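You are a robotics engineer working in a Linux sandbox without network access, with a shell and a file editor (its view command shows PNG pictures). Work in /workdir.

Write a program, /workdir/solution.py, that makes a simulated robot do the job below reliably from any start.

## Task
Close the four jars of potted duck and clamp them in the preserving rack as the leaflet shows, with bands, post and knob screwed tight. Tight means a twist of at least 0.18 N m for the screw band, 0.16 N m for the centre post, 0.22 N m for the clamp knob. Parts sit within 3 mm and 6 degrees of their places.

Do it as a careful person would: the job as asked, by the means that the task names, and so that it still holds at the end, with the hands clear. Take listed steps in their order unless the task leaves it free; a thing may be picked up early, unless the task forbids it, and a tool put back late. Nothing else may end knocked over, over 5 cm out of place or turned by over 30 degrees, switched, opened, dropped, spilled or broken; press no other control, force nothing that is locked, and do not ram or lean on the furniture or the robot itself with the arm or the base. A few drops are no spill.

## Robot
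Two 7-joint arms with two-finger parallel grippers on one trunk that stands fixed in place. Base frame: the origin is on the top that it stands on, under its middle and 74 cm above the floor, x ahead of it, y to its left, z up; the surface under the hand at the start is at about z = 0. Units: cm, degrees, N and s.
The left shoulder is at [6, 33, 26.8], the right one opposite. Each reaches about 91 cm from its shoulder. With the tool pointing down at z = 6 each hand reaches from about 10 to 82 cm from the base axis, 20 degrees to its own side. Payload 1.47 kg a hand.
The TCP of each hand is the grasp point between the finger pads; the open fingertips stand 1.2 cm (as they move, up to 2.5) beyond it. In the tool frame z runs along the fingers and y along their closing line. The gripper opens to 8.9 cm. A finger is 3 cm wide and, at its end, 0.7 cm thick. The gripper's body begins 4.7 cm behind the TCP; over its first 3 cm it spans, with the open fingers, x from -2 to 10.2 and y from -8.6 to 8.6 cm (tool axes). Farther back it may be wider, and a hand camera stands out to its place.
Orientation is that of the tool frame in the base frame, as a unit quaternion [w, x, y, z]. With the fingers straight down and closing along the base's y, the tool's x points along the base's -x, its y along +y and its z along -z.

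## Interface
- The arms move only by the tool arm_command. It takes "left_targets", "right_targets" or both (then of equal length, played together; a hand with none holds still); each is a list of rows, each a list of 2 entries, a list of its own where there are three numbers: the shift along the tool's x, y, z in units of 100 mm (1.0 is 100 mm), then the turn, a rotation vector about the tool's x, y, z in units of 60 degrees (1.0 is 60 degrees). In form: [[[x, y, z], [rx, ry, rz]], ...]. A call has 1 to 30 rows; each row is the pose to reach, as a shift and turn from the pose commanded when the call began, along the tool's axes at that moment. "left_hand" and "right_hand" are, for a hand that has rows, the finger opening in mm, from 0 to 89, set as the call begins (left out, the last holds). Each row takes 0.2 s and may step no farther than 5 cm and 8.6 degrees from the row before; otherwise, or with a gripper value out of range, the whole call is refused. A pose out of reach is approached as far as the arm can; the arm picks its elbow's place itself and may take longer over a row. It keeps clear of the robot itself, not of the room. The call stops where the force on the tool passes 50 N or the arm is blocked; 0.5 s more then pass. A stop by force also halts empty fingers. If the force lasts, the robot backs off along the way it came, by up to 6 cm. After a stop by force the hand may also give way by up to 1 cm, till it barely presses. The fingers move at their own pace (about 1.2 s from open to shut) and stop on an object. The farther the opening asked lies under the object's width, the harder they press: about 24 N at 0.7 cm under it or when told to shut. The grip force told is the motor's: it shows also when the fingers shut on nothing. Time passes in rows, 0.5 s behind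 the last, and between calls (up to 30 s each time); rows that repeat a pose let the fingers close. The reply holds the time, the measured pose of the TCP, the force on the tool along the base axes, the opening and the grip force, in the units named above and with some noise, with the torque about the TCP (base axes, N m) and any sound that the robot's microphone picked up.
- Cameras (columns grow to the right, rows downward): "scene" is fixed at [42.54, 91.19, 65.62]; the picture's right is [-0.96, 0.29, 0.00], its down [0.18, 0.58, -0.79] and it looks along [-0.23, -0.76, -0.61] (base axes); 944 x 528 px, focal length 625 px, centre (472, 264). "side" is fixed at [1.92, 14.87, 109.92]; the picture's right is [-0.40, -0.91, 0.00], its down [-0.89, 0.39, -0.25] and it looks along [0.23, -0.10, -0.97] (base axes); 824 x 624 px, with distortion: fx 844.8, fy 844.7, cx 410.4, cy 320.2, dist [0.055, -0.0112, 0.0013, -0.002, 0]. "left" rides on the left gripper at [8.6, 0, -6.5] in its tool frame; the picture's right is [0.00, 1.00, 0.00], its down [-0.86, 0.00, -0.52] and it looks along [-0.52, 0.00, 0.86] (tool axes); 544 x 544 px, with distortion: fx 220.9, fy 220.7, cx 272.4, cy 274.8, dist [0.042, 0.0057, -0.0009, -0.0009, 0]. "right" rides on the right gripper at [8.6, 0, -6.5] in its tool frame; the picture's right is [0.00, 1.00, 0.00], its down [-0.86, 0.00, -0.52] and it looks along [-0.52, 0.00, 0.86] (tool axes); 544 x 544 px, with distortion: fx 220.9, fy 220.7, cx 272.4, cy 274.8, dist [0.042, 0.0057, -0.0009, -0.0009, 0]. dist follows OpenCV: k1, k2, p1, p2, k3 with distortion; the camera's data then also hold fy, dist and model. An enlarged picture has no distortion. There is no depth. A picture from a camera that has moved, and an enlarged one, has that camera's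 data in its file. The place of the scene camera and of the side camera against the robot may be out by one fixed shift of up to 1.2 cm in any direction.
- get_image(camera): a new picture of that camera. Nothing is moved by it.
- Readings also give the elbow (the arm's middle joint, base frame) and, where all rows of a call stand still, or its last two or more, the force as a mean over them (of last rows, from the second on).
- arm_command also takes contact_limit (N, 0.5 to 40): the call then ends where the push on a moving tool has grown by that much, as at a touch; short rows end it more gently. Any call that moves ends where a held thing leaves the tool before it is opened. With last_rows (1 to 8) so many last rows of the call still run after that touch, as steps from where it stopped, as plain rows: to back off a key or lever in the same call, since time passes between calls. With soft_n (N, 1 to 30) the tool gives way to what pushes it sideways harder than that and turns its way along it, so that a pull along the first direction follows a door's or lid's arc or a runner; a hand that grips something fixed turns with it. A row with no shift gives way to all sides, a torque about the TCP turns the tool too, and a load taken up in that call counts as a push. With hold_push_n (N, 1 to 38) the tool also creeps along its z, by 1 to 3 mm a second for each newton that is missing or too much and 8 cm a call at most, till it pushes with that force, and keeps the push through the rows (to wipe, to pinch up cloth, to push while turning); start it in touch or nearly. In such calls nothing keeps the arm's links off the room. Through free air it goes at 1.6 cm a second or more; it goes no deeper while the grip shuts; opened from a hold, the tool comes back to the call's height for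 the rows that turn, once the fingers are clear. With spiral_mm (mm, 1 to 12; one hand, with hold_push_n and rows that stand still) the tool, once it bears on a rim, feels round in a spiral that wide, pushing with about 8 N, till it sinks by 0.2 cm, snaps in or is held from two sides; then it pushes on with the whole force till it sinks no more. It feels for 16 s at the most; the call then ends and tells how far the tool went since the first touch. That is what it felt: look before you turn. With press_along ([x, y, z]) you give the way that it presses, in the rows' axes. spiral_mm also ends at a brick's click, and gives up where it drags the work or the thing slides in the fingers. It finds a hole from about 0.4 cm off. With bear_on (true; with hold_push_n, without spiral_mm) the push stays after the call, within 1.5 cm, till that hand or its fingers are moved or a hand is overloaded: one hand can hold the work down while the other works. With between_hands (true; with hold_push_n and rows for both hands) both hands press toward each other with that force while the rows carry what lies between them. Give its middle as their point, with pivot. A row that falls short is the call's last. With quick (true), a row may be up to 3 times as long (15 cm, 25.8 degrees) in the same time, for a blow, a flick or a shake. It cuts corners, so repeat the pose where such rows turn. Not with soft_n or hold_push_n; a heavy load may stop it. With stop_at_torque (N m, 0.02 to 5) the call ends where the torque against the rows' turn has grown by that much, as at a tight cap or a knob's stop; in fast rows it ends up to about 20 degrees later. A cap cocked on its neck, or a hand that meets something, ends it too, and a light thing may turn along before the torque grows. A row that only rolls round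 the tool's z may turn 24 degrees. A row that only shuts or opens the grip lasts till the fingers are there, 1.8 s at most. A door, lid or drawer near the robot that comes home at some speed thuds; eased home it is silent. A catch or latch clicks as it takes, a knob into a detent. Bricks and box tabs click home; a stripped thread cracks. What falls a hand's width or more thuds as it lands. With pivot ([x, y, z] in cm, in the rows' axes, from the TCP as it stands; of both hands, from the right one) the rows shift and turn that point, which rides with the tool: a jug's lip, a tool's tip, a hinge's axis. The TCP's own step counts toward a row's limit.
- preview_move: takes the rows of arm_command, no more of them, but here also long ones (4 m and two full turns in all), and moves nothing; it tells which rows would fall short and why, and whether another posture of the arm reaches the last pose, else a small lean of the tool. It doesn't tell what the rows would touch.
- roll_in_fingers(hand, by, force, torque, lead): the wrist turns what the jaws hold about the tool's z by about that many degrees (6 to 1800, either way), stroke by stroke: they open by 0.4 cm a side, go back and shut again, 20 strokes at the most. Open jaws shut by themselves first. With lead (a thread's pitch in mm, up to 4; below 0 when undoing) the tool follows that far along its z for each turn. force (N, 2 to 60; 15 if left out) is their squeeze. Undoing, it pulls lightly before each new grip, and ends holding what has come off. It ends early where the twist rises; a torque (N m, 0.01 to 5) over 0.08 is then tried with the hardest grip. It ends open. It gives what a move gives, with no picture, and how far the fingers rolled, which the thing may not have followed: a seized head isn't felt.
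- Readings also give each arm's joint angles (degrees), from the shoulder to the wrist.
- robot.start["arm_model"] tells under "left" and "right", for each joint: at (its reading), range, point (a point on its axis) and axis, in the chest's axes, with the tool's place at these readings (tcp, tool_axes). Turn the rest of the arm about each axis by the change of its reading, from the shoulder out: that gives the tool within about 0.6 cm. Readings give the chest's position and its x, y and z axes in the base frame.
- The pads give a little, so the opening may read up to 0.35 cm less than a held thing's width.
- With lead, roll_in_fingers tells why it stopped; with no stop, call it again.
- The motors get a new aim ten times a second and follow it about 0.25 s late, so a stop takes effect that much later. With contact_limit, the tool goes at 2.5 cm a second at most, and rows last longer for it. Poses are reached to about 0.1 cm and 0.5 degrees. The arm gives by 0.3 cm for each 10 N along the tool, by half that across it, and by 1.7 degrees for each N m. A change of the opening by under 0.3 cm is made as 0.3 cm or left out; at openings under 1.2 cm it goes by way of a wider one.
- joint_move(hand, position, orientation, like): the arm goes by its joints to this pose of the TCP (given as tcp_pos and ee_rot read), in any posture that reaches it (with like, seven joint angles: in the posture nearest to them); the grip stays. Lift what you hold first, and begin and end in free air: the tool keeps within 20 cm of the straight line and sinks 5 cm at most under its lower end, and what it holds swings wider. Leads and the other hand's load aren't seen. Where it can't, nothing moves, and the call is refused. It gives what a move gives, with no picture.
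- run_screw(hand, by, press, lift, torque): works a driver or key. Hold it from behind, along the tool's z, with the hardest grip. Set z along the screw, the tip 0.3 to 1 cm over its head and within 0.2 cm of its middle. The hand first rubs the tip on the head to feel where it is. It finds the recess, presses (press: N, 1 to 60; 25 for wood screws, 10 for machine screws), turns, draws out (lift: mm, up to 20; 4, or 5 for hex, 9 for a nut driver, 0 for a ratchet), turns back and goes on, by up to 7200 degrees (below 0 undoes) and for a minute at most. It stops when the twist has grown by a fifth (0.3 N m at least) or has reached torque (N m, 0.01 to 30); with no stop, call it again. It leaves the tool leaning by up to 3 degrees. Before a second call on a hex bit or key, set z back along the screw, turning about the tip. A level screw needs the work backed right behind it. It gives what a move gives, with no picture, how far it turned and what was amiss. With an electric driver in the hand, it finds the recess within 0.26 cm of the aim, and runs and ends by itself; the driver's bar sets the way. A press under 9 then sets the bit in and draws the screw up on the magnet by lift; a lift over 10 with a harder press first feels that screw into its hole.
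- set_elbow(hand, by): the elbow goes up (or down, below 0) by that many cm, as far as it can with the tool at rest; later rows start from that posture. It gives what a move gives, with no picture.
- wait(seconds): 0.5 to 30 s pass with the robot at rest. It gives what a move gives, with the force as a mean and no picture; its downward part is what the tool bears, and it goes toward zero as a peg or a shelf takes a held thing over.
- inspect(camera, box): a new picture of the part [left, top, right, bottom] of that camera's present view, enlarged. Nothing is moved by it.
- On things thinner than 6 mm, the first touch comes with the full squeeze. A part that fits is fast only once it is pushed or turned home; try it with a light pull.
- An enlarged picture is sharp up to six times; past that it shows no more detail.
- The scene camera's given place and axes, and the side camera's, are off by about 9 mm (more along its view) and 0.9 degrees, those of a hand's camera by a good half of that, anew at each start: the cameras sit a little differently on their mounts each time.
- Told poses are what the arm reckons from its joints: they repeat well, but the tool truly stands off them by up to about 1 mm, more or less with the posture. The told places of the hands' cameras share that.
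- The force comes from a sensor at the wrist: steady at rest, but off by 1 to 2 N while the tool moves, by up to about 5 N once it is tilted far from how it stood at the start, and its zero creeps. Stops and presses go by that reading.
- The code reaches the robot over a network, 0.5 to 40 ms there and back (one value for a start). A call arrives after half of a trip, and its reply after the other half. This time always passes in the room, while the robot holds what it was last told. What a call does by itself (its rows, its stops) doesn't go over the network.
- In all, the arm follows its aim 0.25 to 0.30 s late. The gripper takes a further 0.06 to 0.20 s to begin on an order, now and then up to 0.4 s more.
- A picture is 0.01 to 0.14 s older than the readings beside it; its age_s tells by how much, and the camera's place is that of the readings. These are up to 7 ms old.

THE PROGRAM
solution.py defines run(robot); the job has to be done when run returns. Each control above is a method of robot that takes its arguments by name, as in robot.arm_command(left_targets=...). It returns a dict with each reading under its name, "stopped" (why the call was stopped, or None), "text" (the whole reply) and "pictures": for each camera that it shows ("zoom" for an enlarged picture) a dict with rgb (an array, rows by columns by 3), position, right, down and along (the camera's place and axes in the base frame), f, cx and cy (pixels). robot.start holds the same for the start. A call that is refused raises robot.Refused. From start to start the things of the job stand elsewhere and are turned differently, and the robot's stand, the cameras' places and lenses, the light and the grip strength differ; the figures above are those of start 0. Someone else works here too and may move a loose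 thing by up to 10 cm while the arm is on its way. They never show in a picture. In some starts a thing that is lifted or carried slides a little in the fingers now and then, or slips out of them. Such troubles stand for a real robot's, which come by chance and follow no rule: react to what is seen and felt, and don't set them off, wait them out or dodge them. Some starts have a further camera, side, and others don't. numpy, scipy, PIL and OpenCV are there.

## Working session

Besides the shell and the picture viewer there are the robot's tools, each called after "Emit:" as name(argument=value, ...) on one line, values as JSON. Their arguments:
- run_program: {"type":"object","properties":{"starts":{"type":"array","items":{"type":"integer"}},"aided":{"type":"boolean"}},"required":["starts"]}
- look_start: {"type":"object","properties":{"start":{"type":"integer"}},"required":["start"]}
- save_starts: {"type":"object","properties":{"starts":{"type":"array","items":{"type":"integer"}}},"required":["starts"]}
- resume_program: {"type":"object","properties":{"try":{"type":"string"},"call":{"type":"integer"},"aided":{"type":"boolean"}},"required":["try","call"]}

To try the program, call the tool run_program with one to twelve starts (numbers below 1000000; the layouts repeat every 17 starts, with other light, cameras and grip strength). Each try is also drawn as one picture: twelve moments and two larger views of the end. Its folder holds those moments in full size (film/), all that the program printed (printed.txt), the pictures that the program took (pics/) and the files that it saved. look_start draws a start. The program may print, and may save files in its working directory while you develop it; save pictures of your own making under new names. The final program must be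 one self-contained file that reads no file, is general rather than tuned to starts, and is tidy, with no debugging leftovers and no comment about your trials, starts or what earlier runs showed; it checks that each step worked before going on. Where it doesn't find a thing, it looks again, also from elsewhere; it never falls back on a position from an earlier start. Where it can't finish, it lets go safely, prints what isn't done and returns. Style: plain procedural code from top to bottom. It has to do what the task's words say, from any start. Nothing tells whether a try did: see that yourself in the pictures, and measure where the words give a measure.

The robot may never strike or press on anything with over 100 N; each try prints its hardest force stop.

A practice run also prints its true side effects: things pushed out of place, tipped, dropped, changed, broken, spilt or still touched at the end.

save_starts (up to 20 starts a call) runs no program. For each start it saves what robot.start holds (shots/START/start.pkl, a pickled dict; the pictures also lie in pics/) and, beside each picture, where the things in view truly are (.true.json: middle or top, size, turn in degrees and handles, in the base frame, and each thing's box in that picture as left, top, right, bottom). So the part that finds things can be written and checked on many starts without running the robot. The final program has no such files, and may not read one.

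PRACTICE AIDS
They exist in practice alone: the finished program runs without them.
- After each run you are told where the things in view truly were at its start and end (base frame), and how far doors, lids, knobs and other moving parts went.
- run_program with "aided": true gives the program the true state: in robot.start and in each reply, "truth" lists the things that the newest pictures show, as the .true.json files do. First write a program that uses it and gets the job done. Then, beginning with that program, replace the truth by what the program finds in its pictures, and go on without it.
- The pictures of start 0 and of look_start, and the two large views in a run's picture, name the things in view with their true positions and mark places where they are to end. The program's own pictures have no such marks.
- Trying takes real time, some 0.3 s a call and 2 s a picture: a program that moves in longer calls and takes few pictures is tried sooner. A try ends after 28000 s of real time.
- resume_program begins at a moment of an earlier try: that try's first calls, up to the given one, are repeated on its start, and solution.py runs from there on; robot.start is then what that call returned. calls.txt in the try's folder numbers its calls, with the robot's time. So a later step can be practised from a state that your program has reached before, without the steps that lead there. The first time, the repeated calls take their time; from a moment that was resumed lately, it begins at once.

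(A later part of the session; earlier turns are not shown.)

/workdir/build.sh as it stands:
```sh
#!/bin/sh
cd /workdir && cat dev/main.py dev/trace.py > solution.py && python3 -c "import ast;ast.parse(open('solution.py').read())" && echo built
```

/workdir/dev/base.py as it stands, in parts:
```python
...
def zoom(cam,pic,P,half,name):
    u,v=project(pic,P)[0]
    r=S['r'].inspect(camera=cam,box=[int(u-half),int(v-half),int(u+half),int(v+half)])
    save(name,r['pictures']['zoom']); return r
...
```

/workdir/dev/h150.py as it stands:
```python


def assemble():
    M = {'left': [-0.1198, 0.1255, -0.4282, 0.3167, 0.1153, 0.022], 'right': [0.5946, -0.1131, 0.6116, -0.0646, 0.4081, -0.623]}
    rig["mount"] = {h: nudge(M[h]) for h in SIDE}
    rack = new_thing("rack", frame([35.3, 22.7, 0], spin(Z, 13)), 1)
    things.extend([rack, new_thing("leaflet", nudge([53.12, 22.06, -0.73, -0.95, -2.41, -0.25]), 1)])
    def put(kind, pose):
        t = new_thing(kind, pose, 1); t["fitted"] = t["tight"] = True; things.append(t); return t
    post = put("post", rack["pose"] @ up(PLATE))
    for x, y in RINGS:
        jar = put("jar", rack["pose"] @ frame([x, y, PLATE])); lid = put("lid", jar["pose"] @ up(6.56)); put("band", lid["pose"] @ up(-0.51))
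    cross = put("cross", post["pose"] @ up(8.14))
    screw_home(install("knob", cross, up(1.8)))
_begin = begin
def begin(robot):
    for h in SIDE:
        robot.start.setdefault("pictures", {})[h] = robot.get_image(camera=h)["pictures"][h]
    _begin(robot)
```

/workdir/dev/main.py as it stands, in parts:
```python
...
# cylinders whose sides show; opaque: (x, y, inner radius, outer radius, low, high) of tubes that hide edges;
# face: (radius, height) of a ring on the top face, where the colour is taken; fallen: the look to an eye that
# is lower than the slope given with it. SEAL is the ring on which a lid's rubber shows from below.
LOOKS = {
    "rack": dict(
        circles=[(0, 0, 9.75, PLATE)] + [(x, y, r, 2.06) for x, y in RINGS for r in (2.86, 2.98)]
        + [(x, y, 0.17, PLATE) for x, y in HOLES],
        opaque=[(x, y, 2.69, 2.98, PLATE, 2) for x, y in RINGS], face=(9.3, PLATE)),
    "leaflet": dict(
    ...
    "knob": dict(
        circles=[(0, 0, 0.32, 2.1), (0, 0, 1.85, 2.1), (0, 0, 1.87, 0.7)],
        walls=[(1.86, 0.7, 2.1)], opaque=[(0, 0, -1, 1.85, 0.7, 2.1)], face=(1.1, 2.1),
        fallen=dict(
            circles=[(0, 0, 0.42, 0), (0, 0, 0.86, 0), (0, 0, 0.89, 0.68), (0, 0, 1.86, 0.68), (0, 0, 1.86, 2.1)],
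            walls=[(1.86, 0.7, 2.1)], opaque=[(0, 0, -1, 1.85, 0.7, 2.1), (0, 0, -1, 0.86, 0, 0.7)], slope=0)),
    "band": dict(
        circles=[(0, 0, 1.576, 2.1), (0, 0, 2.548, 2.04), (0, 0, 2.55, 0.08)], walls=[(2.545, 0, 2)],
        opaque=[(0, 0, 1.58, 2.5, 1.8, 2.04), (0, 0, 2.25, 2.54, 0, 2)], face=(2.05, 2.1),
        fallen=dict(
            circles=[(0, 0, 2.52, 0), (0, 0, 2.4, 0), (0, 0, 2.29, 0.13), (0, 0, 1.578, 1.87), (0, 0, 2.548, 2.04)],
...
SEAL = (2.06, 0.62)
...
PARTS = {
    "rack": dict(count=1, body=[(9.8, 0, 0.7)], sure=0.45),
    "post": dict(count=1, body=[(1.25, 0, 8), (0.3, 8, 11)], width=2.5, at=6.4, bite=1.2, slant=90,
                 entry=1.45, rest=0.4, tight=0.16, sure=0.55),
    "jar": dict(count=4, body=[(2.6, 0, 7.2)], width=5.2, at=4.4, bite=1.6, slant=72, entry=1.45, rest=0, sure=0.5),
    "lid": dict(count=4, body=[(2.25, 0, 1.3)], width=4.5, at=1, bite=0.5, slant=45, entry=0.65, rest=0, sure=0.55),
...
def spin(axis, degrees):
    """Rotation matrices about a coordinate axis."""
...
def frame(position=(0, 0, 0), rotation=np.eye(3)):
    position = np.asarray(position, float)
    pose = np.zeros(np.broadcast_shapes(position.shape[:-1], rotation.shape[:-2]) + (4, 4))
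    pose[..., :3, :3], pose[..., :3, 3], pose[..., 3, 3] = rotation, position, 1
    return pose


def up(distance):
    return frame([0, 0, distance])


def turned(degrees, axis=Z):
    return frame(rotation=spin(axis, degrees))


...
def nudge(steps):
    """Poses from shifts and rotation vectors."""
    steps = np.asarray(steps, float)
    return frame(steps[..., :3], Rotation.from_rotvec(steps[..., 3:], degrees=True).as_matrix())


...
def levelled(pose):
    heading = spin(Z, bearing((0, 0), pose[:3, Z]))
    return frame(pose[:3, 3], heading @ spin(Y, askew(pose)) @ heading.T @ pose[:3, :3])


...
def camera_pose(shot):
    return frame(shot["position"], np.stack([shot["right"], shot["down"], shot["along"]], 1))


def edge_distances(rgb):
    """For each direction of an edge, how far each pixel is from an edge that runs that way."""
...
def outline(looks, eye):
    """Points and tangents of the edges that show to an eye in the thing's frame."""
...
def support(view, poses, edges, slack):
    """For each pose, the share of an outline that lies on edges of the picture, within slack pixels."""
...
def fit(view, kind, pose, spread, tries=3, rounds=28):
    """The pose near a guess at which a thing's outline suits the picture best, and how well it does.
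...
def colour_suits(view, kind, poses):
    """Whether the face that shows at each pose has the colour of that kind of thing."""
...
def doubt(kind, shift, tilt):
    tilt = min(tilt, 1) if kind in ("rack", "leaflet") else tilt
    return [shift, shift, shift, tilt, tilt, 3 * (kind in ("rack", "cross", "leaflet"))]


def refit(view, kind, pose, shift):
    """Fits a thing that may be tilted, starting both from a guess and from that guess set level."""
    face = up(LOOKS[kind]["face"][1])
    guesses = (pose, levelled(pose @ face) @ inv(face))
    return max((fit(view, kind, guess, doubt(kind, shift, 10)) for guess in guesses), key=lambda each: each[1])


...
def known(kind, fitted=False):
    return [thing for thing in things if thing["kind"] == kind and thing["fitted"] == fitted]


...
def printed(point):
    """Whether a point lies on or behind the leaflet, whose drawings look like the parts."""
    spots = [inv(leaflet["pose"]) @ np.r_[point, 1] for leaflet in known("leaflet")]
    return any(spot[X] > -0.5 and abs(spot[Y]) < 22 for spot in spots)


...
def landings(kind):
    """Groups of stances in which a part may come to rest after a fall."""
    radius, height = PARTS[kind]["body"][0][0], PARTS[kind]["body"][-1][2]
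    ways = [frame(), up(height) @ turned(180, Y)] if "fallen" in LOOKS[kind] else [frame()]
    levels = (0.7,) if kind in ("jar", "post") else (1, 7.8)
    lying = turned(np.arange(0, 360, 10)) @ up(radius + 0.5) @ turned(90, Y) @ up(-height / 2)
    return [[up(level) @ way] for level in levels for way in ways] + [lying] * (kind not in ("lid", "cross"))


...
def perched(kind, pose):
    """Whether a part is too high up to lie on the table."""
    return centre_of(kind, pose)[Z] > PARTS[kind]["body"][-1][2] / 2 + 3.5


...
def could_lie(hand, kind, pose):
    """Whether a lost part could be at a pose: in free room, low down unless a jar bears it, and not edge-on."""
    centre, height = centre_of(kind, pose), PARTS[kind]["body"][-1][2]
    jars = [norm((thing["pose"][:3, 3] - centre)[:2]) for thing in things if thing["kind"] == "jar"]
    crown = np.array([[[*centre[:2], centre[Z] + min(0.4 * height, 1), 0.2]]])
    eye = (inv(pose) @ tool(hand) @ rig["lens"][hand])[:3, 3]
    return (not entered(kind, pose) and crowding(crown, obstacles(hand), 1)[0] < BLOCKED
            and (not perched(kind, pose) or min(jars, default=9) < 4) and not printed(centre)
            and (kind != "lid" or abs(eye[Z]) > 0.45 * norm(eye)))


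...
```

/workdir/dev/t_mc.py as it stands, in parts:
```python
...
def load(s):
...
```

```bash
cd /workdir && d=runs/051_start150; grep -E ">>|<<|Stopped|Not done" $d/printed.txt | cut -c1-110 | sed -n '27,80p'; awk '/>> set_on/{n++} n>=1' $d/printed.txt | grep -vE "TRUTH|thing |^---|joint" | sed -E 's/ q \[[^]]*\]//' | cut -c1-190 | head -30
```

```text
[1789] << pass_over True
[1789] >> set_on left
[1798] >> lower_onto left goal [35.26 22.55 10.59]
[1804] << lower_onto True
[1806] << set_on False
[1806] >> pick_up left knob [35.27 22.71  9.84] lean 1.5 pitch 0
[1824] << pick_up True
[1824] >> set_on left
[1834] >> lower_onto left goal [35.27 22.59 10.59]
[1839] << lower_onto True
[1842] << set_on False
[1842] >> search left knob
[1978] << search 
[1978] >> pick_up left knob [15.39 -8.05  1.27] lean 91.8 pitch 45
[1999] << pick_up False
[1999] >> search left knob
[2128] << search 
[2128] >> pick_up right knob [40.11  2.9   2.18] lean 91.6 pitch 30
[2142] << pick_up False
[2142] >> search right knob
[2287] << search 
[2287] >> pick_up left knob [39.88 34.4   2.08] lean 90.9 pitch 20
[2309] << pick_up False
[2309] >> search left knob
[2452] << search 
[2452] >> pick_up left knob [39.81 37.19  2.54] lean 88.8 pitch 150
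[2480] << pick_up False
[2480] >> search left knob
[2612] << search 
[2612] >> pick_up right knob [ 41.06 -36.79   2.68] lean 152.4 pitch 165
[2635] << pick_up False
[2635] >> search right knob
[2772] << search 
[2772] >> draw_out knob [28.99 15.01  1.23] lean 90.3
[2799] << draw_out False
[2799] >> make_room knob
[2799] << make_room 
Stopped: the knob could not be put in its place.
Not done: 1 x knob not in place.
[1789] >> set_on left
[1794]   fit#64 knob [35.26 22.68 19.2 ] lean 0.7 score 0.64 delta [ 0.    0.04 -0.02 -0.59 -0.33  0.  ] TRUE off [0.03 0.02 0.75] tilt 179 yaw 104.0
[1794]   fit#65 cross [35.26 22.55  8.79] lean 0.0 score 0.84 delta [-0.08 -0.13 -0.01  0.   -0.   -0.23] TRUE off [0.04 0.05 0.01] tilt 0 yaw -77.0
[1798] arm_c l {'contact_limit': 6} [35.26, 22.67, 16.01] gap 3.73 F [-0.3, 0.3, -0.1] Tz 0.0   
[1798]   fit#66 knob [35.31 22.6  13.23] lean 0.1 score 0.71 delta [-0.02 -0.03  0.04  0.22  0.22  0.  ] TRUE off [-0.01  0.    0.72] tilt 180 yaw 104.0
[1798] >> lower_onto left goal [35.26 22.55 10.59]
[1800] arm_c l {'contact_limit': 5} [35.21, 22.6, 14.81] gap 3.73 F [-0.4, 0.1, -0.4] Tz -0.01   
[1800] arm_c l {'contact_limit': 5} [35.2, 22.61, 14.93] gap 3.73 F [-0.4, 0.4, -0.4] Tz 0.0   
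[1804] arm_c l {'contact_limit': 4} [35.2, 22.63, 13.69] gap 3.73 F [-0.6, 0.0, 0.3] Tz 0.0  STOP stopped in row 15 (left hand): the force on the tool changed by as much as was asked; the co
[1804] << lower_onto True
[1805] arm_c l {'left_hand': 50.0} [35.2, 22.63, 13.68] gap 5.0 F [-0.5, 0.1, -0.1] Tz 0.0   
[1806] arm_c l  [35.09, 22.68, 16.92] gap 5.0 F [-0.3, 0.5, -0.2] Tz -0.01   
[1806]   fit#67 knob [35.27 22.71  9.84] lean 1.5 score 0.59 delta [ 0.12 -0.1  -1.25  0.84  1.28 -0.  ] TRUE off [0.02 0.06 0.71] tilt 180 yaw 106.0
[1806]   fit#68 knob [35.27 22.71  9.84] lean 1.5 score 0.59 delta [ 0.12 -0.1  -1.25  0.84  1.28 -0.  ] TRUE off [0.02 0.06 0.71] tilt 180 yaw 106.0
[1806] << set_on False
[1806] >> pick_up left knob [35.27 22.71  9.84] lean 1.5 pitch 0
[1809] arm_c l  [35.13, 22.65, 22.01] gap 5.0 F [-0.4, 0.3, -0.1] Tz -0.01   
[1812] arm_c l {'left_hand': 54.0} [35.27, 22.89, 21.97] gap 5.4 F [-0.5, 0.2, -0.3] Tz 0.0   
[1812]   fit#69 knob [35.31 22.7   9.85] lean 1.5 score 0.68 delta [-0.03 -0.03  0.02  0.    0.   -0.  ] TRUE off [-0.02  0.07  0.7 ] tilt 180 yaw 106.0
[1816] arm_c l {'contact_limit': 6} [35.33, 22.84, 15.85] gap 5.4 F [-0.3, 0.1, -0.1] Tz 0.0   
[1816]   fit#70 knob [35.31 22.75  9.85] lean 0.4 score 0.77 delta [ 0.04 -0.02 -0.   -0.44 -1.22  0.  ] TRUE off [-0.02  0.05  0.7 ] tilt 180 yaw 106.0
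[1816]   fit#71 knob [35.31 22.75  9.85] lean 0.4 score 0.77 delta [-0.    0.01  0.    0.41  0.06  0.  ] TRUE off [-0.02  0.05  0.7 ] tilt 180 yaw 106.0
[1817] arm_c l {'contact_limit': 6} [35.41, 22.76, 15.92] gap 5.4 F [-0.6, 0.3, -0.3] Tz 0.0   
[1820] arm_c l {'contact_limit': 5} [35.29, 22.79, 12.61] gap 5.4 F [-0.3, 0.3, -0.3] Tz 0.0   
[1821] arm_c l {'left_hand': 30.0} [35.29, 22.79, 12.61] gap 3.73 F [-0.5, 0.3, -0.2] Tz 0.0   
[1823] arm_c l  [35.24, 22.76, 14.63] gap 3.73 F [-0.5, 0.4, -0.6] Tz -0.01   
[1824] arm_c l  [35.29, 22.8, 22.04] gap 3.73 F [-0.2, 0.3, -0.6] Tz -0.01   
[1824]   fit#72 knob [35.31 22.76 19.25] lean 0.3 score 0.63 delta [ 0.04  0.02  0.02 -0.07 -0.2   0.  ] TRUE off [-0.01  0.04  0.8 ] tilt 180 yaw 106.0
[1824] << pick_up True
[1824] >> set_on left
```

```bash
cd /workdir && d=runs/051_start150; ls $d | head -5; ls $d/pics | tail -4; f=$(ls $d/pics/*zoom.json | tail -1); cat $f | head -c 700; echo; awk '/>> search left knob/{n++} n>=2' $d/printed.txt | grep -E "fit#|FINDS|>> (pick|draw|pass)" | grep -vE "score 0\.[0-4]" | sed -E 's/delta \[[^]]*\]//' | cut -c1-200 | head -44
```

```text
calls.txt
film
film.png
fit001_knob.jpg
fit002_knob.jpg
996_zoom.json
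996_zoom.png
997_zoom.json
997_zoom.png
{"position": [22.9, 11.47, 35.66], "right": [-0.4085, -0.9125, 0.0233], "down": [-0.78, 0.3621, 0.5105], "along": [-0.4742, 0.1904, -0.8596], "f": 1317.8, "cx": -330.7, "cy": 565.5, "age_s": 0.043}
[1567]   fit#29 knob [12.56 20.37  1.26] lean 91.9 score 0.78  TRUE off [ 0.09 -0.82  0.58] tilt 90 yaw -25.0
[1567]   fit#30 knob [12.58 20.3   1.29] lean 89.0 score 0.82  TRUE off [ 0.06 -0.75  0.49] tilt 90 yaw -25.0
[1567]   fit#31 knob [-9.89 37.87  2.6 ] lean 89.8 score 0.59  TRUE off [ 21.47 -20.12  -0.81] tilt 90 yaw -25.0
[1567]   fit#32 knob [-9.81 37.81  2.67] lean 90.0 score 0.59  TRUE off [ 21.38 -20.05  -0.88] tilt 90 yaw -25.0
[1567]   fit#33 knob [-5.84 33.13  3.86] lean 90.2 score 0.63  TRUE off [ 17.41 -15.38  -2.06] tilt 90 yaw -25.0
[1567]   fit#34 knob [-5.83 33.13  3.86] lean 90.1 score 0.63  TRUE off [ 17.41 -15.37  -2.06] tilt 90 yaw -25.0
[1567]   fit#35 knob [6.1  0.65 3.09] lean 120.6 score 0.55  TRUE off [ 5.2  17.96 -0.75] tilt 90 yaw -25.0
[1567] FINDS left knob ['[12.14 19.35  1.31] lean 89 0.82 TRUE off [ 0.06 -0.75  0.49] tilt 90 yaw -25.0']
[1567] >> pick_up left knob [12.58 20.3   1.29] lean 89.0 pitch 72
[1596] >> pick_up left knob [12.58 20.3   1.29] lean 89.0 pitch 72
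[1613] >> pick_up left knob [12.58 20.3   1.29] lean 89.0 pitch 60
[1626]   fit#37 knob [12.76 20.29  1.56] lean 89.0 score 0.68  TRUE off [-0.13 -0.73  0.23] tilt 90 yaw -25.0
[1633]   fit#38 knob [12.88 20.23  1.82] lean 89.5 score 0.74  TRUE off [-0.23 -0.68 -0.03] tilt 90 yaw -25.0
[1633]   fit#39 knob [12.88 20.22  1.82] lean 89.5 score 0.74  TRUE off [-0.22 -0.67 -0.03] tilt 90 yaw -25.0
[1642]   fit#40 knob [12.85 20.24 20.38] lean 90.9 score 0.67  TRUE off [-0.2  -0.59  0.03] tilt 90 yaw -25.0
[1642] >> pass_over left
[1642]   fit#41 knob [12.82 20.28 20.41] lean 90.4 score 0.71  TRUE off [-0.2  -0.61  0.09] tilt 90 yaw -25.0
[1661] >> pick_up right knob [20.88 20.24  2.26] lean 90.2 pitch 30
[1684]   fit#43 knob [21.04 20.41  1.91] lean 90.1 score 0.67  TRUE off [-0.29 -0.66 -0.1 ] tilt 90 yaw 155.0
[1684]   fit#44 knob [21.04 20.41  1.9 ] lean 90.1 score 0.67  TRUE off [-0.29 -0.66 -0.1 ] tilt 90 yaw 155.0
[1689] >> draw_out knob [21.04 20.41  1.9 ] lean 90.1
[1710]   fit#45 knob [20.99 20.4   1.78] lean 88.8 score 0.76  TRUE off [-0.25 -0.65  0.  ] tilt 90 yaw 155.0
[1710]   fit#46 knob [21.02 20.39  1.81] lean 88.7 score 0.76  TRUE off [-0.28 -0.63 -0.03] tilt 90 yaw 155.0
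[1728]   fit#47 knob [14.19 17.09  1.44] lean 90.2 score 0.86  TRUE off [-0.07 -0.63  0.36] tilt 90 yaw 156.0
[1728]   fit#48 knob [14.19 17.1   1.44] lean 90.2 score 0.86  TRUE off [-0.07 -0.64  0.36] tilt 90 yaw 156.0
[1728]   fit#49 knob [27.28 27.93  2.79] lean 89.9 score 0.59  TRUE off [-14.58 -12.1   -0.99] tilt 90 yaw 156.0
[1728]   fit#50 knob [27.4  28.16  2.36] lean 91.1 score 0.53  TRUE off [-14.69 -12.31  -0.54] tilt 90 yaw 156.0
[1728]   fit#51 knob [-4.15 39.63  4.13] lean 91.1 score 0.69  TRUE off [ 17.03 -24.79  -2.31] tilt 90 yaw 156.0
[1728]   fit#52 knob [-4.26 39.76  4.01] lean 91.1 score 0.68  TRUE off [ 17.14 -24.92  -2.19] tilt 90 yaw 156.0
[1728]   fit#53 knob [5.79 0.59 3.31] lean 117.8 score 0.50  TRUE off [ 6.99 14.8  -1.02] tilt 90 yaw 156.0
[1728] FINDS right knob ['[13.77 16.14  1.44] lean 90 0.86 TRUE off [-0.07 -0.64  0.36] tilt 90 yaw 156.0']
[1728] >> pick_up right knob [14.19 17.1   1.44] lean 90.2 pitch 72
[1750]   fit#55 knob [14.37 16.94  1.16] lean 90.2 score 0.51  TRUE off [-0.24 -0.48  0.65] tilt 90 yaw 156.0
[1758]   fit#56 knob [14.27 17.02  1.76] lean 90.0 score 0.56  TRUE off [-0.15 -0.56  0.04] tilt 90 yaw 156.0
[1758]   fit#57 knob [14.27 17.02  1.76] lean 90.0 score 0.56  TRUE off [-0.15 -0.56  0.04] tilt 90 yaw 156.0
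[1766] >> pass_over right
[1776]   fit#60 knob [38.11 -0.05 27.08] lean 29.7 score 0.50  TRUE off [-0.11  0.22  0.51] tilt 150 yaw 74.0
[1779]   fit#61 knob [38.06 -0.12 26.99] lean 31.7 score 0.53  TRUE off [-0.04  0.26  0.62] tilt 150 yaw 74.0
[1789]   fit#63 knob [38.   -0.11 26.92] lean 30.8 score 0.67  TRUE off [-0.    0.27  0.67] tilt 150 yaw 74.0
[1794]   fit#64 knob [35.26 22.68 19.2 ] lean 0.7 score 0.64  TRUE off [0.03 0.02 0.75] tilt 179 yaw 104.0
[1794]   fit#65 cross [35.26 22.55  8.79] lean 0.0 score 0.84  TRUE off [0.04 0.05 0.01] tilt 0 yaw -77.0
[1798]   fit#66 knob [35.31 22.6  13.23] lean 0.1 score 0.71  TRUE off [-0.01  0.    0.72] tilt 180 yaw 104.0
[1806]   fit#67 knob [35.27 22.71  9.84] lean 1.5 score 0.59  TRUE off [0.02 0.06 0.71] tilt 180 yaw 106.0
[1806]   fit#68 knob [35.27 22.71  9.84] lean 1.5 score 0.59  TRUE off [0.02 0.06 0.71] tilt 180 yaw 106.0
```

```bash
cd /workdir && for d in runs/*; do if [ -f $d/printed.txt ] && ls $d/fit*.jpg >/dev/null 2>&1; then r=$(grep -E "fit#[0-9]+ (knob|band|lid|jar) .*score 0\.[6-9]" $d/printed.txt | awk '{for(i=1;i<=NF;i++){if($i=="lean")l=$(i+1); if($i~/^fit#/)k=$(i+1)}; c=(l>120)?"flip":(l>60?"side":"up"); if(c!="up")n[k":"c]++} END{for(x in n)printf "%s=%d ",x,n[x]}'); [ -n "$r" ] && echo "$(basename $d) truth=$(grep -c 'TRUE off' $d/printed.txt) mounts=$(grep -c MOUNT $d/printed.txt) $r"; fi; done; du -sh runs | cut -f1; df -h /workdir | tail -1
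```

```text
030_start1 truth=378 mounts=2 jar:side=19 jar:flip=10 
030_start14 truth=369 mounts=2 jar:side=17 jar:flip=20 
030_start2 truth=430 mounts=2 jar:side=52 jar:flip=5 
030_start4 truth=631 mounts=2 jar:side=33 jar:flip=8 
030_start5 truth=228 mounts=2 jar:side=9 jar:flip=6 
030_start7 truth=1162 mounts=2 jar:side=13 jar:flip=135 
031_start127 truth=0 mounts=2 jar:flip=2 
031_start128 truth=0 mounts=2 jar:flip=2 
031_start131 truth=0 mounts=2 jar:flip=2 
031_start135 truth=0 mounts=2 band:flip=6 band:side=7 
032_start137 truth=0 mounts=2 jar:side=6 jar:flip=2 
032_start142 truth=0 mounts=2 jar:flip=2 
032_start143 truth=0 mounts=2 knob:side=1 
032_start146 truth=0 mounts=2 jar:flip=2 
032_start148 truth=0 mounts=2 jar:flip=2 
038_start150 truth=0 mounts=0 knob:side=38 
040_start150 truth=0 mounts=0 knob:side=34 
041_start150 truth=0 mounts=0 knob:side=20 
042_start164 truth=0 mounts=2 jar:side=6 
042_start167 truth=0 mounts=2 jar:flip=2 
051_start150 truth=690 mounts=0 knob:side=200 knob:flip=9 
16G
/dev/vda        252G   17G   65G  21% /
```

```bash
cd /workdir && ls dev | tr '\n' ' '; echo; cat > dev/fitdata.py <<'E'
"""Pairs the logged fits of a traced run with its raw pictures."""
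import re,glob,json,sys,os; sys.path.insert(0,'dev')
from main import *
def thumb(im): return cv2.resize(im,(24,24),interpolation=cv2.INTER_AREA).astype(float)
def records(run,kinds,least=0.55):
    pics=sorted(glob.glob(run+'/pics/*zoom.png'),key=lambda f:int(os.path.basename(f).split('_')[0]))
    T=np.array([thumb((255*(cv2.imread(f)/255.)**0.8)) for f in pics])
    rows=re.findall(r'\[ *(\d+)\]   fit#(\d+) (\w+) \[([^\]]*)\] lean ([\d.]+) score ([\d.]+) delta \[[^\]]*\] ?(?:TRUE off \[([^\]]*)\] tilt (\d+))?',open(run+'/printed.txt').read())
    out={}
    for t,n,k,p,l,s,off,tilt in rows:
        if k not in kinds or float(s)<least: continue
        j=thumb(cv2.imread('%s/fit%03d_%s.jpg'%(run,int(n),k)))
        f=pics[np.median(np.abs(T-j).reshape(len(T),-1),1).argmin()]
        r=dict(t=int(t),n=int(n),kind=k,pos=np.array(p.split(),float),lean=float(l),score=float(s),file=f,off=np.array(off.split(),float) if off else None,tilt=int(tilt) if tilt else None,count=out.get(f,{}).get('count',0)+1)
        if f not in out or r['score']>out[f]['score']: out[f]=r
        out[f]['count']=r['count']
    return list(out.values())
def view_of(r):
    c=json.load(open(r['file'][:-3]+'json')); rgb=cv2.imread(r['file'])[:,:,::-1].copy()
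    P=camera_pose(c); P[:3,:3]=Rotation.from_matrix(P[:3,:3]).as_matrix()
    return dict(pose=P,rgb=rgb,f=c['f'],centre=np.array([c['cx'],c['cy']]),distances=edge_distances(rgb))
def recover(r,mounts):
    """The view (with the right mount) and the pose that the logged fit had."""
    v=view_of(r); told=v['pose']; best=(-1,)
    for m in mounts:
        v['pose']=told@m
        for a in np.arange(0,360,5 if 10<r['lean']<170 else 30):
            p=frame(r['pos'],spin(Z,a)@spin(Y,r['lean']))
            s=float(support(v,p,outline(LOOKS[r['kind']],(inv(p)@v['pose'])[:3,3]),3))
            if s>best[0]: best=(s,m,p)
    v['pose']=told@best[1]
    return v,best[2]
def mounts_of(run):
    t=open(run+'/printed.txt').read()
    ms=[eval(v) for v in re.findall(r'MOUNT \w+ True (\[.*\])',t)] or [[-0.1198, 0.1255, -0.4282, 0.3167, 0.1153, 0.022],[0.5946, -0.1131, 0.6116, -0.0646, 0.4081, -0.623]]
    return [nudge(m) for m in ms]
E
cat > dev/t_flip.py <<'E'
from fitdata import *
MID=dict(knob=1.4,band=1.05,lid=0.9,jar=3.6)
run,kinds=sys.argv[1],sys.argv[2].split(',')
for r in records(run,kinds):
    if r['off'] is not None and norm(r['off'])>1.5: continue
    if r['off'] is None and r['score']<0.62: continue
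    v,p=recover(r,mounts_of(run)); k=r['kind']
    p,s=fit(v,k,p,doubt(k,0.3,10)); q=p@up(MID[k])@turned(180,Y)@up(-MID[k])
    q,s2=fit(v,k,q,doubt(k,0.3,10)); eye=(inv(p@up(MID[k]))@v['pose'])[:3,3]
    wrong='' if r['off'] is None else 'WRONG' if (abs(r['lean']-r['tilt'])>60 or k=='knob' and abs(r['off']@p[:3,Z])>0.45 and 60<r['lean']<120) else 'right'
    print(r['t'],r['n'],k,'x%d'%r['count'],'lean %3.0f'%r['lean'],'eye %3.0f deg %2.0f cm'%(np.degrees(np.arcsin(eye[Z]/norm(eye))),norm(eye)),'kept %.2f flipped %.2f  %+.2f'%(s,s2,s2-s),'col',int(colour_suits(v,k,p)),int(colour_suits(v,k,q)),wrong,flush=True)
E
export OMP_NUM_THREADS=1; python dev/t_flip.py runs/051_start150 knob > /tmp/a.txt & python dev/t_flip.py runs/031_start135 band,knob > /tmp/b.txt; wait; cat /tmp/a.txt; echo; cat /tmp/b.txt
```

```text
base.py cal0.py cal1.py drops.sh drops2.sh h150.py h183.py h183b.py h183c.py k2.py kin.py kin2.py kin3.py lying.pk m_left0.npy main.py main_017.py main_020.py main_021.py main_024.py main_025.py main_026.py main_027.py main_028.py main_031.py main_032.py main_042.py main_043.py main_v1.py meas.py mounts.pkl see.py slides.py summ.py t183.py t183b.py t_120.py t_after.py t_base.py t_cal.py t_cover.py t_draw.py t_draw2.py t_edge.py t_fall.py t_fall2.py t_fit.py t_geo.py t_heights.py t_keep.py t_lid.py t_mc.py t_near.py t_plan.py t_ref.py t_ref2.py t_refuse.py t_ring.py t_side.py t_sq.py t_stray.py t_sur.py t_sur2.py t_tight.py t_und.py t_und2.py trace.py x1.py x2.py x3.py x4.py x5.py 
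1505 9 knob x2 lean  89 eye  -1 deg 47 cm kept 0.68 flipped 0.70  +0.02 col 1 1 right
1522 17 knob x2 lean  90 eye  -4 deg 55 cm kept 0.77 flipped 0.75  -0.01 col 1 1 right
1550 27 knob x2 lean  88 eye   3 deg 15 cm kept 0.71 flipped 0.67  -0.04 col 1 1 right
1567 30 knob x2 lean  89 eye   1 deg 33 cm kept 0.82 flipped 0.81  -0.02 col 1 1 WRONG
1626 37 knob x1 lean  89 eye  32 deg 26 cm kept 0.70 flipped 0.83  +0.12 col 1 1 WRONG
1633 38 knob x2 lean  90 eye  67 deg 15 cm kept 0.74 flipped 0.80  +0.06 col 1 1 WRONG
1642 40 knob x1 lean  91 eye  75 deg 12 cm kept 0.69 flipped 0.73  +0.04 col 1 1 WRONG
1642 41 knob x1 lean  90 eye  75 deg 12 cm kept 0.70 flipped 0.71  +0.01 col 1 1 WRONG
1684 43 knob x2 lean  90 eye  22 deg 14 cm kept 0.68 flipped 0.77  +0.08 col 1 1 WRONG
1710 45 knob x2 lean  89 eye   3 deg 16 cm kept 0.77 flipped 0.77  +0.00 col 1 1 WRONG
1728 47 knob x2 lean  90 eye   1 deg 35 cm kept 0.86 flipped 0.83  -0.03 col 1 1 WRONG
1758 56 knob x2 lean  90 eye -20 deg 13 cm kept 0.58 flipped 0.86  +0.28 col 1 1 WRONG
1789 63 knob x1 lean  31 eye  44 deg 12 cm kept 0.64 flipped 0.76  +0.12 col 1 1 WRONG
1794 64 knob x1 lean   1 eye  44 deg 12 cm kept 0.66 flipped 0.70  +0.04 col 1 1 WRONG
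1798 66 knob x1 lean   0 eye  45 deg 12 cm kept 0.71 flipped 0.76  +0.06 col 1 1 WRONG
1806 67 knob x2 lean   2 eye  57 deg 15 cm kept 0.70 flipped 0.73  +0.03 col 1 1 WRONG
1812 69 knob x1 lean   2 eye  63 deg 20 cm kept 0.72 flipped 0.69  -0.03 col 1 1 WRONG
1816 70 knob x2 lean   0 eye  52 deg 14 cm kept 0.79 flipped 0.78  -0.01 col 1 1 WRONG
1824 72 knob x1 lean   0 eye  44 deg 12 cm kept 0.71 flipped 0.73  +0.02 col 1 1 WRONG
1830 73 knob x1 lean   0 eye  44 deg 12 cm kept 0.67 flipped 0.75  +0.07 col 1 1 WRONG
1834 75 knob x1 lean   0 eye  44 deg 12 cm kept 0.69 flipped 0.73  +0.04 col 1 1 WRONG
2727 641 knob x1 lean 153 eye -34 deg 33 cm kept 0.75 flipped 0.68  -0.06 col 1 1 right

87 16 knob x2 lean   1 eye  58 deg 60 cm kept 0.89 flipped 0.66  -0.24 col 1 1 
87 23 band x2 lean   1 eye  68 deg 55 cm kept 0.91 flipped 0.51  -0.40 col 1 1 
87 25 band x2 lean   1 eye  61 deg 58 cm kept 0.92 flipped 0.56  -0.36 col 1 1 
87 27 band x2 lean  16 eye  35 deg 66 cm kept 0.94 flipped 0.62  -0.32 col 1 1 
87 29 band x2 lean  20 eye  32 deg 64 cm kept 0.92 flipped 0.66  -0.25 col 1 1 
144 73 band x2 lean   7 eye  85 deg 53 cm kept 0.67 flipped 0.55  -0.12 col 1 0 
853 201 band x1 lean   1 eye  72 deg 28 cm kept 0.90 flipped 0.44  -0.46 col 1 1 
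860 202 band x2 lean   0 eye  52 deg 14 cm kept 0.92 flipped 0.40  -0.52 col 1 1 
870 204 band x1 lean   0 eye  43 deg 12 cm kept 0.71 flipped 0.40  -0.31 col 1 1 
872 205 band x1 lean   0 eye  44 deg 12 cm kept 0.74 flipped 0.39  -0.35 col 1 1 
877 207 band x1 lean   0 eye  43 deg 12 cm kept 0.78 flipped 0.42  -0.37 col 1 1 
886 208 band x2 lean   0 eye  54 deg 14 cm kept 0.85 flipped 0.43  -0.42 col 1 1 
898 210 band x1 lean   0 eye  68 deg 22 cm kept 0.90 flipped 0.46  -0.44 col 1 1 
902 211 band x1 lean   0 eye  54 deg 15 cm kept 0.90 flipped 0.47  -0.43 col 1 1 
943 212 band x2 lean   0 eye  52 deg 14 cm kept 0.89 flipped 0.48  -0.41 col 1 1 
955 214 band x1 lean   1 eye  73 deg 28 cm kept 0.85 flipped 0.47  -0.38 col 1 1 
962 215 band x2 lean   0 eye  54 deg 14 cm kept 0.91 flipped 0.50  -0.41 col 1 1 
971 217 band x1 lean   1 eye  45 deg 12 cm kept 0.79 flipped 0.50  -0.29 col 1 1 
974 218 band x1 lean   0 eye  45 deg 12 cm kept 0.76 flipped 0.51  -0.26 col 1 1 
979 220 band x1 lean   0 eye  45 deg 12 cm kept 0.74 flipped 0.47  -0.27 col 1 1 
989 221 band x2 lean   0 eye  55 deg 14 cm kept 0.90 flipped 0.46  -0.43 col 1 1 
994 223 band x1 lean   0 eye  68 deg 22 cm kept 0.90 flipped 0.46  -0.45 col 1 1 
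998 224 band x1 lean   0 eye  54 deg 15 cm kept 0.87 flipped 0.46  -0.41 col 1 1 
1037 225 band x2 lean   0 eye  54 deg 14 cm kept 0.86 flipped 0.47  -0.39 col 1 1 
1049 227 band x1 lean  16 eye  81 deg 27 cm kept 0.84 flipped 0.43  -0.41 col 1 1 
1056 228 band x2 lean  16 eye  53 deg 14 cm kept 0.91 flipped 0.48  -0.44 col 1 1 
1065 230 band x1 lean  16 eye  45 deg 12 cm kept 0.80 flipped 0.45  -0.35 col 1 1 
1068 231 band x1 lean   0 eye  45 deg 12 cm kept 0.78 flipped 0.49  -0.29 col 1 1 
1073 233 band x1 lean   0 eye  45 deg 12 cm kept 0.82 flipped 0.49  -0.33 col 1 1 
1082 234 band x2 lean   0 eye  54 deg 15 cm kept 0.88 flipped 0.50  -0.38 col 1 1 
1091 236 band x1 lean   0 eye  68 deg 22 cm kept 0.87 flipped 0.43  -0.44 col 1 1 
1096 237 band x1 lean   0 eye  54 deg 15 cm kept 0.90 flipped 0.47  -0.43 col 1 1 
1136 238 band x2 lean   0 eye  53 deg 14 cm kept 0.89 flipped 0.47  -0.42 col 1 1 
1152 240 band x1 lean  20 eye  86 deg 27 cm kept 0.94 flipped 0.39  -0.55 col 1 1 
1159 241 band x2 lean  20 eye  64 deg 14 cm kept 0.90 flipped 0.45  -0.45 col 1 0 
1168 243 band x1 lean  21 eye  54 deg 12 cm kept 0.80 flipped 0.38  -0.42 col 1 1 
1171 244 band x2 lean 180 eye -47 deg 44 cm kept 0.85 flipped 0.68  -0.18 col 1 1 
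1171 248 band x2 lean  94 eye -47 deg 43 cm kept 0.62 flipped 0.61  -0.01 col 0 0 
1171 250 band x2 lean   1 eye  44 deg 43 cm kept 0.66 flipped 0.86  +0.19 col 1 1 
1208 254 band x1 lean 180 eye -72 deg 28 cm kept 0.91 flipped 0.73  -0.18 col 1 1 
1215 255 band x2 lean 180 eye -54 deg 15 cm kept 0.83 flipped 0.62  -0.21 col 1 1 
1224 257 band x1 lean 180 eye -44 deg 12 cm kept 0.83 flipped 0.61  -0.21 col 1 1 
1231 258 band x1 lean  90 eye -44 deg 12 cm kept 0.74 flipped 0.55  -0.19 col 0 1 
1235 259 band x1 lean  90 eye  64 deg 19 cm kept 0.81 flipped 0.38  -0.43 col 0 0 
1238 260 band x2 lean  90 eye  53 deg 14 cm kept 0.81 flipped 0.38  -0.44 col 0 1 
1248 262 band x1 lean  90 eye  44 deg 12 cm kept 0.74 flipped 0.43  -0.31 col 0 0 
1255 263 band x1 lean   0 eye  44 deg 12 cm kept 0.74 flipped 0.40  -0.34 col 1 1 
1260 265 band x1 lean   0 eye  44 deg 12 cm kept 0.75 flipped 0.39  -0.35 col 1 1 
1269 267 band x2 lean   0 eye  53 deg 14 cm kept 0.88 flipped 0.41  -0.47 col 1 1 
1281 268 band x1 lean   0 eye  68 deg 22 cm kept 0.88 flipped 0.51  -0.37 col 1 1 
1286 269 band x1 lean   0 eye  54 deg 15 cm kept 0.90 flipped 0.51  -0.39 col 1 1 
1324 270 band x2 lean   0 eye  53 deg 14 cm kept 0.90 flipped 0.49  -0.41 col 1 1 
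1341 272 band x1 lean   0 eye  36 deg 15 cm kept 0.84 flipped 0.51  -0.33 col 1 1 
1355 273 band x1 lean   0 eye  59 deg 22 cm kept 0.89 flipped 0.48  -0.42 col 1 1 
1359 274 band x1 lean   0 eye  40 deg 15 cm kept 0.91 flipped 0.51  -0.40 col 1 1 
1372 275 band x2 lean   0 eye  39 deg 15 cm kept 0.91 flipped 0.53  -0.38 col 1 1 
1396 277 band x1 lean   0 eye  36 deg 15 cm kept 0.88 flipped 0.49  -0.39 col 1 1 
1408 278 band x1 lean   0 eye  69 deg 23 cm kept 0.85 flipped 0.47  -0.37 col 1 0 
1412 279 band x1 lean   0 eye  54 deg 15 cm kept 0.87 flipped 0.51  -0.36 col 1 1 
1424 280 band x2 lean   0 eye  54 deg 14 cm kept 0.89 flipped 0.47  -0.41 col 1 1 
1452 282 band x1 lean   0 eye  35 deg 15 cm kept 0.89 flipped 0.52  -0.37 col 1 1 
1463 283 band x1 lean   0 eye  68 deg 22 cm kept 0.87 flipped 0.40  -0.46 col 1 1 
1468 284 band x1 lean   0 eye  53 deg 14 cm kept 0.88 flipped 0.45  -0.43 col 1 1 
1479 285 band x2 lean   1 eye  53 deg 14 cm kept 0.88 flipped 0.46  -0.42 col 1 1 
1500 287 band x1 lean   0 eye  35 deg 15 cm kept 0.86 flipped 0.50  -0.36 col 1 1 
1511 288 band x1 lean   0 eye  68 deg 22 cm kept 0.87 flipped 0.42  -0.45 col 1 1 
1515 289 band x1 lean   0 eye  53 deg 14 cm kept 0.88 flipped 0.43  -0.44 col 1 1 
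1527 290 band x2 lean   0 eye  53 deg 14 cm kept 0.88 flipped 0.42  -0.47 col 1 1 
1588 301 knob x1 lean   1 eye  73 deg 28 cm kept 0.90 flipped 0.56  -0.34 col 0 0 
1595 302 knob x2 lean   0 eye  54 deg 14 cm kept 0.88 flipped 0.54  -0.34 col 1 1 
1604 304 knob x1 lean   0 eye  44 deg 12 cm kept 0.75 flipped 0.44  -0.31 col 1 1 
1607 305 knob x1 lean   0 eye  43 deg 12 cm kept 0.72 flipped 0.44  -0.29 col 1 1 
1610 307 knob x1 lean   0 eye  44 deg 12 cm kept 0.77 flipped 0.45  -0.33 col 1 1 
1618 308 knob x2 lean   0 eye  54 deg 15 cm kept 0.84 flipped 0.48  -0.36 col 1 1 
1624 310 knob x1 lean   0 eye  62 deg 18 cm kept 0.83 flipped 0.51  -0.33 col 1 1 
1627 311 knob x1 lean   0 eye  53 deg 14 cm kept 0.88 flipped 0.51  -0.37 col 1 1 
1819 312 knob x2 lean   0 eye  53 deg 14 cm kept 0.85 flipped 0.53  -0.31 col 1 1 
```

```bash
cd /workdir && python - <<'E'
s=open('dev/main.py').read()
def rep(old,new):
    global s
    assert s.count(old)==1,old
    s=s.replace(old,new)
rep('''        circles=[(0, 0, 0.32, 2.1), (0, 0, 1.85, 2.1), (0, 0, 1.87, 0.7)],
        walls=[(1.86, 0.7, 2.1)], opaque=[(0, 0, -1, 1.85, 0.7, 2.1)], face=(1.1, 2.1),
''','''        circles=[(0, 0, 0.32, 2.1), (0, 0, 1.85, 2.1), (0, 0, 1.87, 0.7), (0, 0, 0.86, 0)],
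        walls=[(1.86, 0.7, 2.1), (0.87, 0, 0.7)], opaque=[(0, 0, -1, 1.85, 0.7, 2.1), (0, 0, -1, 0.86, 0, 0.7)],
        face=(1.1, 2.1), middle=1.4,
''')
rep('''            walls=[(1.86, 0.7, 2.1)], opaque=[(0, 0, -1, 1.85, 0.7, 2.1), (0, 0, -1, 0.86, 0, 0.7)], slope=0)),
''','''            walls=[(1.86, 0.7, 2.1), (0.87, 0, 0.7)], opaque=[(0, 0, -1, 1.85, 0.7, 2.1), (0, 0, -1, 0.86, 0, 0.7)],
            slope=0)),
''')
rep('''(0, 0, 2.25, 2.54, 0, 2)], face=(2.05, 2.1),
''','''(0, 0, 2.25, 2.54, 0, 2)], face=(2.05, 2.1), middle=1.05,
''')
rep('''# face: (radius, height) of a ring on the top face, where the colour is taken; fallen: the look to an eye that
# is lower than the slope given with it. SEAL is the ring on which a lid's rubber shows from below.
''','''# face: (radius, height) of a ring on the top face, where the colour is taken; middle: the height about which
# a part looks much the same when turned over; fallen: the look to an eye that is lower than the slope given
# with it. SEAL is the ring on which a lid's rubber shows from below.
''')
rep('''def refit(view, kind, pose, shift):
    """Fits a thing that may be tilted, starting both from a guess and from that guess set level."""
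    face = up(LOOKS[kind]["face"][1])
    guesses = (pose, levelled(pose @ face) @ inv(face))
    return max((fit(view, kind, guess, doubt(kind, shift, 10)) for guess in guesses), key=lambda each: each[1])
''','''def evidence(view, kind, pose, score):
    """How many more points of an outline lie on edges of the picture than off them."""
    return (2 * score - 1) * len(outline(LOOKS[kind], (inv(pose) @ view["pose"])[:3, 3])[0])


def refit(view, kind, pose, shift):
    """Fits a thing that may be tilted, starting from a guess, from that guess set level and from it turned over."""
    face = up(LOOKS[kind]["face"][1])
    guesses = (pose, levelled(pose @ face) @ inv(face))
    best = max((fit(view, kind, guess, doubt(kind, shift, 10)) for guess in guesses), key=lambda each: each[1])
    if "middle" in LOOKS[kind]:
        over = fit(view, kind, best[0] @ up(2 * LOOKS[kind]["middle"]) @ turned(180, Y), doubt(kind, 0.3, 10))
        if over[1] > PARTS[kind]["sure"] and evidence(view, kind, *over) > evidence(view, kind, *best):
            return over
    return best
''')
rep('''    levels = (0.7,) if kind in ("jar", "post") else (1, 7.8)
''','''    levels = {"jar": (0.7,), "post": (0.7,), "knob": (1, 10)}.get(kind, (1, 7.8))
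''')
rep('''    """Whether a lost part could be at a pose: in free room, low down unless a jar bears it, and not edge-on."""
''','''    """Whether a lost part could be at a pose: in free room, low down unless something bears it, and not edge-on."""
''')
rep('''    jars = [norm((thing["pose"][:3, 3] - centre)[:2]) for thing in things if thing["kind"] == "jar"]
''','''    bearers = known("jar") + known("jar", fitted=True) + known("cross", fitted=True)
    borne = any(norm((thing["pose"][:3, 3] - centre)[:2]) < 4 for thing in bearers)
''')
rep('''(not perched(kind, pose) or min(jars, default=9) < 4)''','''(borne or not perched(kind, pose))''')
open('dev/main.py','w').write(s)
t=open('dev/t_flip.py').read()
t=t[:t.index("    print(r['t']")]+'''    e,e2=evidence(v,k,p,s),evidence(v,k,q,s2); flip=s2>PARTS[k]['sure'] and e2>e
    if len(sys.argv)>3 and e-e2>25 and r['lean']<30: quiet+=1; continue
    print(r['t'],k,'x%d'%r['count'],'lean %3.0f'%r['lean'],'eye %3.0f d%2.0f'%(np.degrees(np.arcsin(eye[Z]/norm(eye))),norm(eye)),'%.2f %.2f  ev %3.0f %3.0f'%(s,s2,e,e2),'FLIP' if flip else '',wrong,flush=True)
print(run,'clearly upright:',quiet)
'''
open('dev/t_flip.py','w').write(t.replace('run,kinds=','quiet=0; run,kinds='))
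E
export OMP_NUM_THREADS=1; python dev/t_flip.py runs/051_start150 knob > /tmp/a.txt & python dev/t_flip.py runs/031_start135 band,knob q > /tmp/b.txt; wait; cat /tmp/a.txt; echo; cat /tmp/b.txt
```

```text
1505 knob x2 lean  89 eye  -1 d47 0.55 0.60  ev   7  17  right
1522 knob x2 lean  90 eye  -4 d55 0.76 0.66  ev  51  26  right
1550 knob x2 lean  88 eye   3 d15 0.61 0.55  ev  17   7  right
1567 knob x2 lean  89 eye   1 d33 0.69 0.78  ev  31  43 FLIP WRONG
1626 knob x1 lean  89 eye  32 d26 0.71 0.81  ev  30  60 FLIP WRONG
1633 knob x2 lean  90 eye  67 d15 0.74 0.79  ev  32  56 FLIP WRONG
1642 knob x1 lean  91 eye  75 d12 0.69 0.71  ev  24  40 FLIP WRONG
1642 knob x1 lean  90 eye  75 d12 0.70 0.69  ev  26  35 FLIP WRONG
1684 knob x2 lean  90 eye  22 d14 0.63 0.76  ev  20  48 FLIP WRONG
1710 knob x2 lean  89 eye   3 d16 0.65 0.73  ev  25  33 FLIP WRONG
1728 knob x2 lean  90 eye   1 d35 0.75 0.83  ev  42  49 FLIP WRONG
1758 knob x2 lean  90 eye -20 d13 0.56 0.85  ev  11  52 FLIP WRONG
1789 knob x1 lean  31 eye  44 d12 0.64 0.76  ev  19  52 FLIP WRONG
1794 knob x1 lean   1 eye  44 d12 0.66 0.71  ev  21  41 FLIP WRONG
1798 knob x1 lean   0 eye  45 d12 0.71 0.76  ev  28  52 FLIP WRONG
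1806 knob x2 lean   2 eye  57 d15 0.70 0.72  ev  27  44 FLIP WRONG
1812 knob x1 lean   2 eye  63 d20 0.72 0.69  ev  30  37 FLIP WRONG
1816 knob x2 lean   0 eye  52 d14 0.79 0.75  ev  39  51 FLIP WRONG
1824 knob x1 lean   0 eye  44 d12 0.71 0.72  ev  27  45 FLIP WRONG
1830 knob x1 lean   0 eye  44 d12 0.67 0.74  ev  23  48 FLIP WRONG
1834 knob x1 lean   0 eye  44 d12 0.69 0.72  ev  26  44 FLIP WRONG
2727 knob x1 lean 153 eye -34 d33 0.74 0.69  ev  47  26  right
runs/051_start150 clearly upright: 0

87 knob x2 lean   1 eye  58 d60 0.89 0.64  ev  54  29  
144 band x2 lean   7 eye  85 d53 0.67 0.55  ev  35  18  
1171 band x2 lean 180 eye -47 d44 0.85 0.68  ev 125  38  
1171 band x2 lean  94 eye -47 d43 0.62 0.61  ev  41  24  
1171 band x2 lean   1 eye  44 d43 0.66 0.86  ev  35 126 FLIP 
1208 band x1 lean 180 eye -72 d28 0.91 0.73  ev 153  49  
1215 band x2 lean 180 eye -54 d15 0.83 0.62  ev 118  25  
1224 band x1 lean 180 eye -44 d12 0.83 0.61  ev 114  24  
1231 band x1 lean  90 eye -44 d12 0.74 0.55  ev  82  11  
1235 band x1 lean  90 eye  64 d19 0.81 0.38  ev  66 -43  
1238 band x2 lean  90 eye  53 d14 0.81 0.38  ev  66 -46  
1248 band x1 lean  90 eye  44 d12 0.74 0.43  ev  51 -25  
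runs/031_start135 clearly upright: 65
```

```bash
cd /workdir && sed -i "s/^    if r\['off'\] is None and r\['score'\]<0.62: continue/    if r['off'] is None and r['score']<0.55 or len(sys.argv)>3 and r['count']<2: continue/" dev/t_flip.py && export OMP_NUM_THREADS=1; time (ls -d runs/042_* runs/032_* | timeout 570 xargs -P2 -I{} sh -c 'python dev/t_flip.py {} band,knob q > /tmp/flip_$(basename {}).txt'); cat /tmp/flip_*.txt | grep -c . ; cat /tmp/flip_*.txt | grep clearly | awk '{n+=$NF;r++} END{print r" runs,",n,"clearly upright"}'; grep -H FLIP /tmp/flip_*.txt; echo; grep -h -E "knob x2 lean +[0-9]{1,2} " /tmp/flip_*.txt | head -20
```

```text
107
24 runs, 631 clearly upright

78 knob x2 lean   6 eye  46 d65 0.63 0.57  ev  18  14  
1649 knob x2 lean   0 eye  51 d13 0.85 0.62  ev  47  23  
77 knob x2 lean   2 eye  60 d59 0.89 0.68  ev  54  37  
77 knob x2 lean  13 eye  60 d67 0.55 0.51  ev   7   2  
77 knob x2 lean   7 eye  45 d65 0.60 0.53  ev  14   7  
108 knob x2 lean  17 eye  82 d55 0.55 0.52  ev   6   5  
1377 knob x2 lean   0 eye  54 d14 0.85 0.63  ev  47  27  
1713 knob x2 lean   0 eye  53 d15 0.84 0.64  ev  45  27  
real	4m1.496s
user	7m23.570s
sys	0m17.899s
```

```bash
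cd /workdir && python - <<'E'
s=open('dev/main.py').read()
old='''        if over[1] > PARTS[kind]["sure"] and evidence(view, kind, *over) > evidence(view, kind, *best):
            return over
'''
new='''        if over[1] > max(PARTS[kind]["sure"], best[1] - 0.1):
            best = max(best, over, key=lambda each: evidence(view, kind, *each))
'''
assert old in s
open('dev/main.py','w').write(s.replace(old,new))
E
cat dev/main.py dev/trace.py dev/h150.py > solution.py; awk '$2>=1838 && $2<=1846' runs/051_start150/calls.txt | head -12
```

```text
994 1839.4 s arm_command
995 1840.6 s arm_command
996 1842.0 s arm_command
997 1842.0 s inspect
998 1842.3 s get_image
999 1843.3 s arm_command
1000 1844.3 s arm_command
1001 1844.3 s inspect
1002 1844.3 s inspect
1003 1844.4 s inspect
1004 1844.4 s inspect
1005 1844.5 s inspect
```

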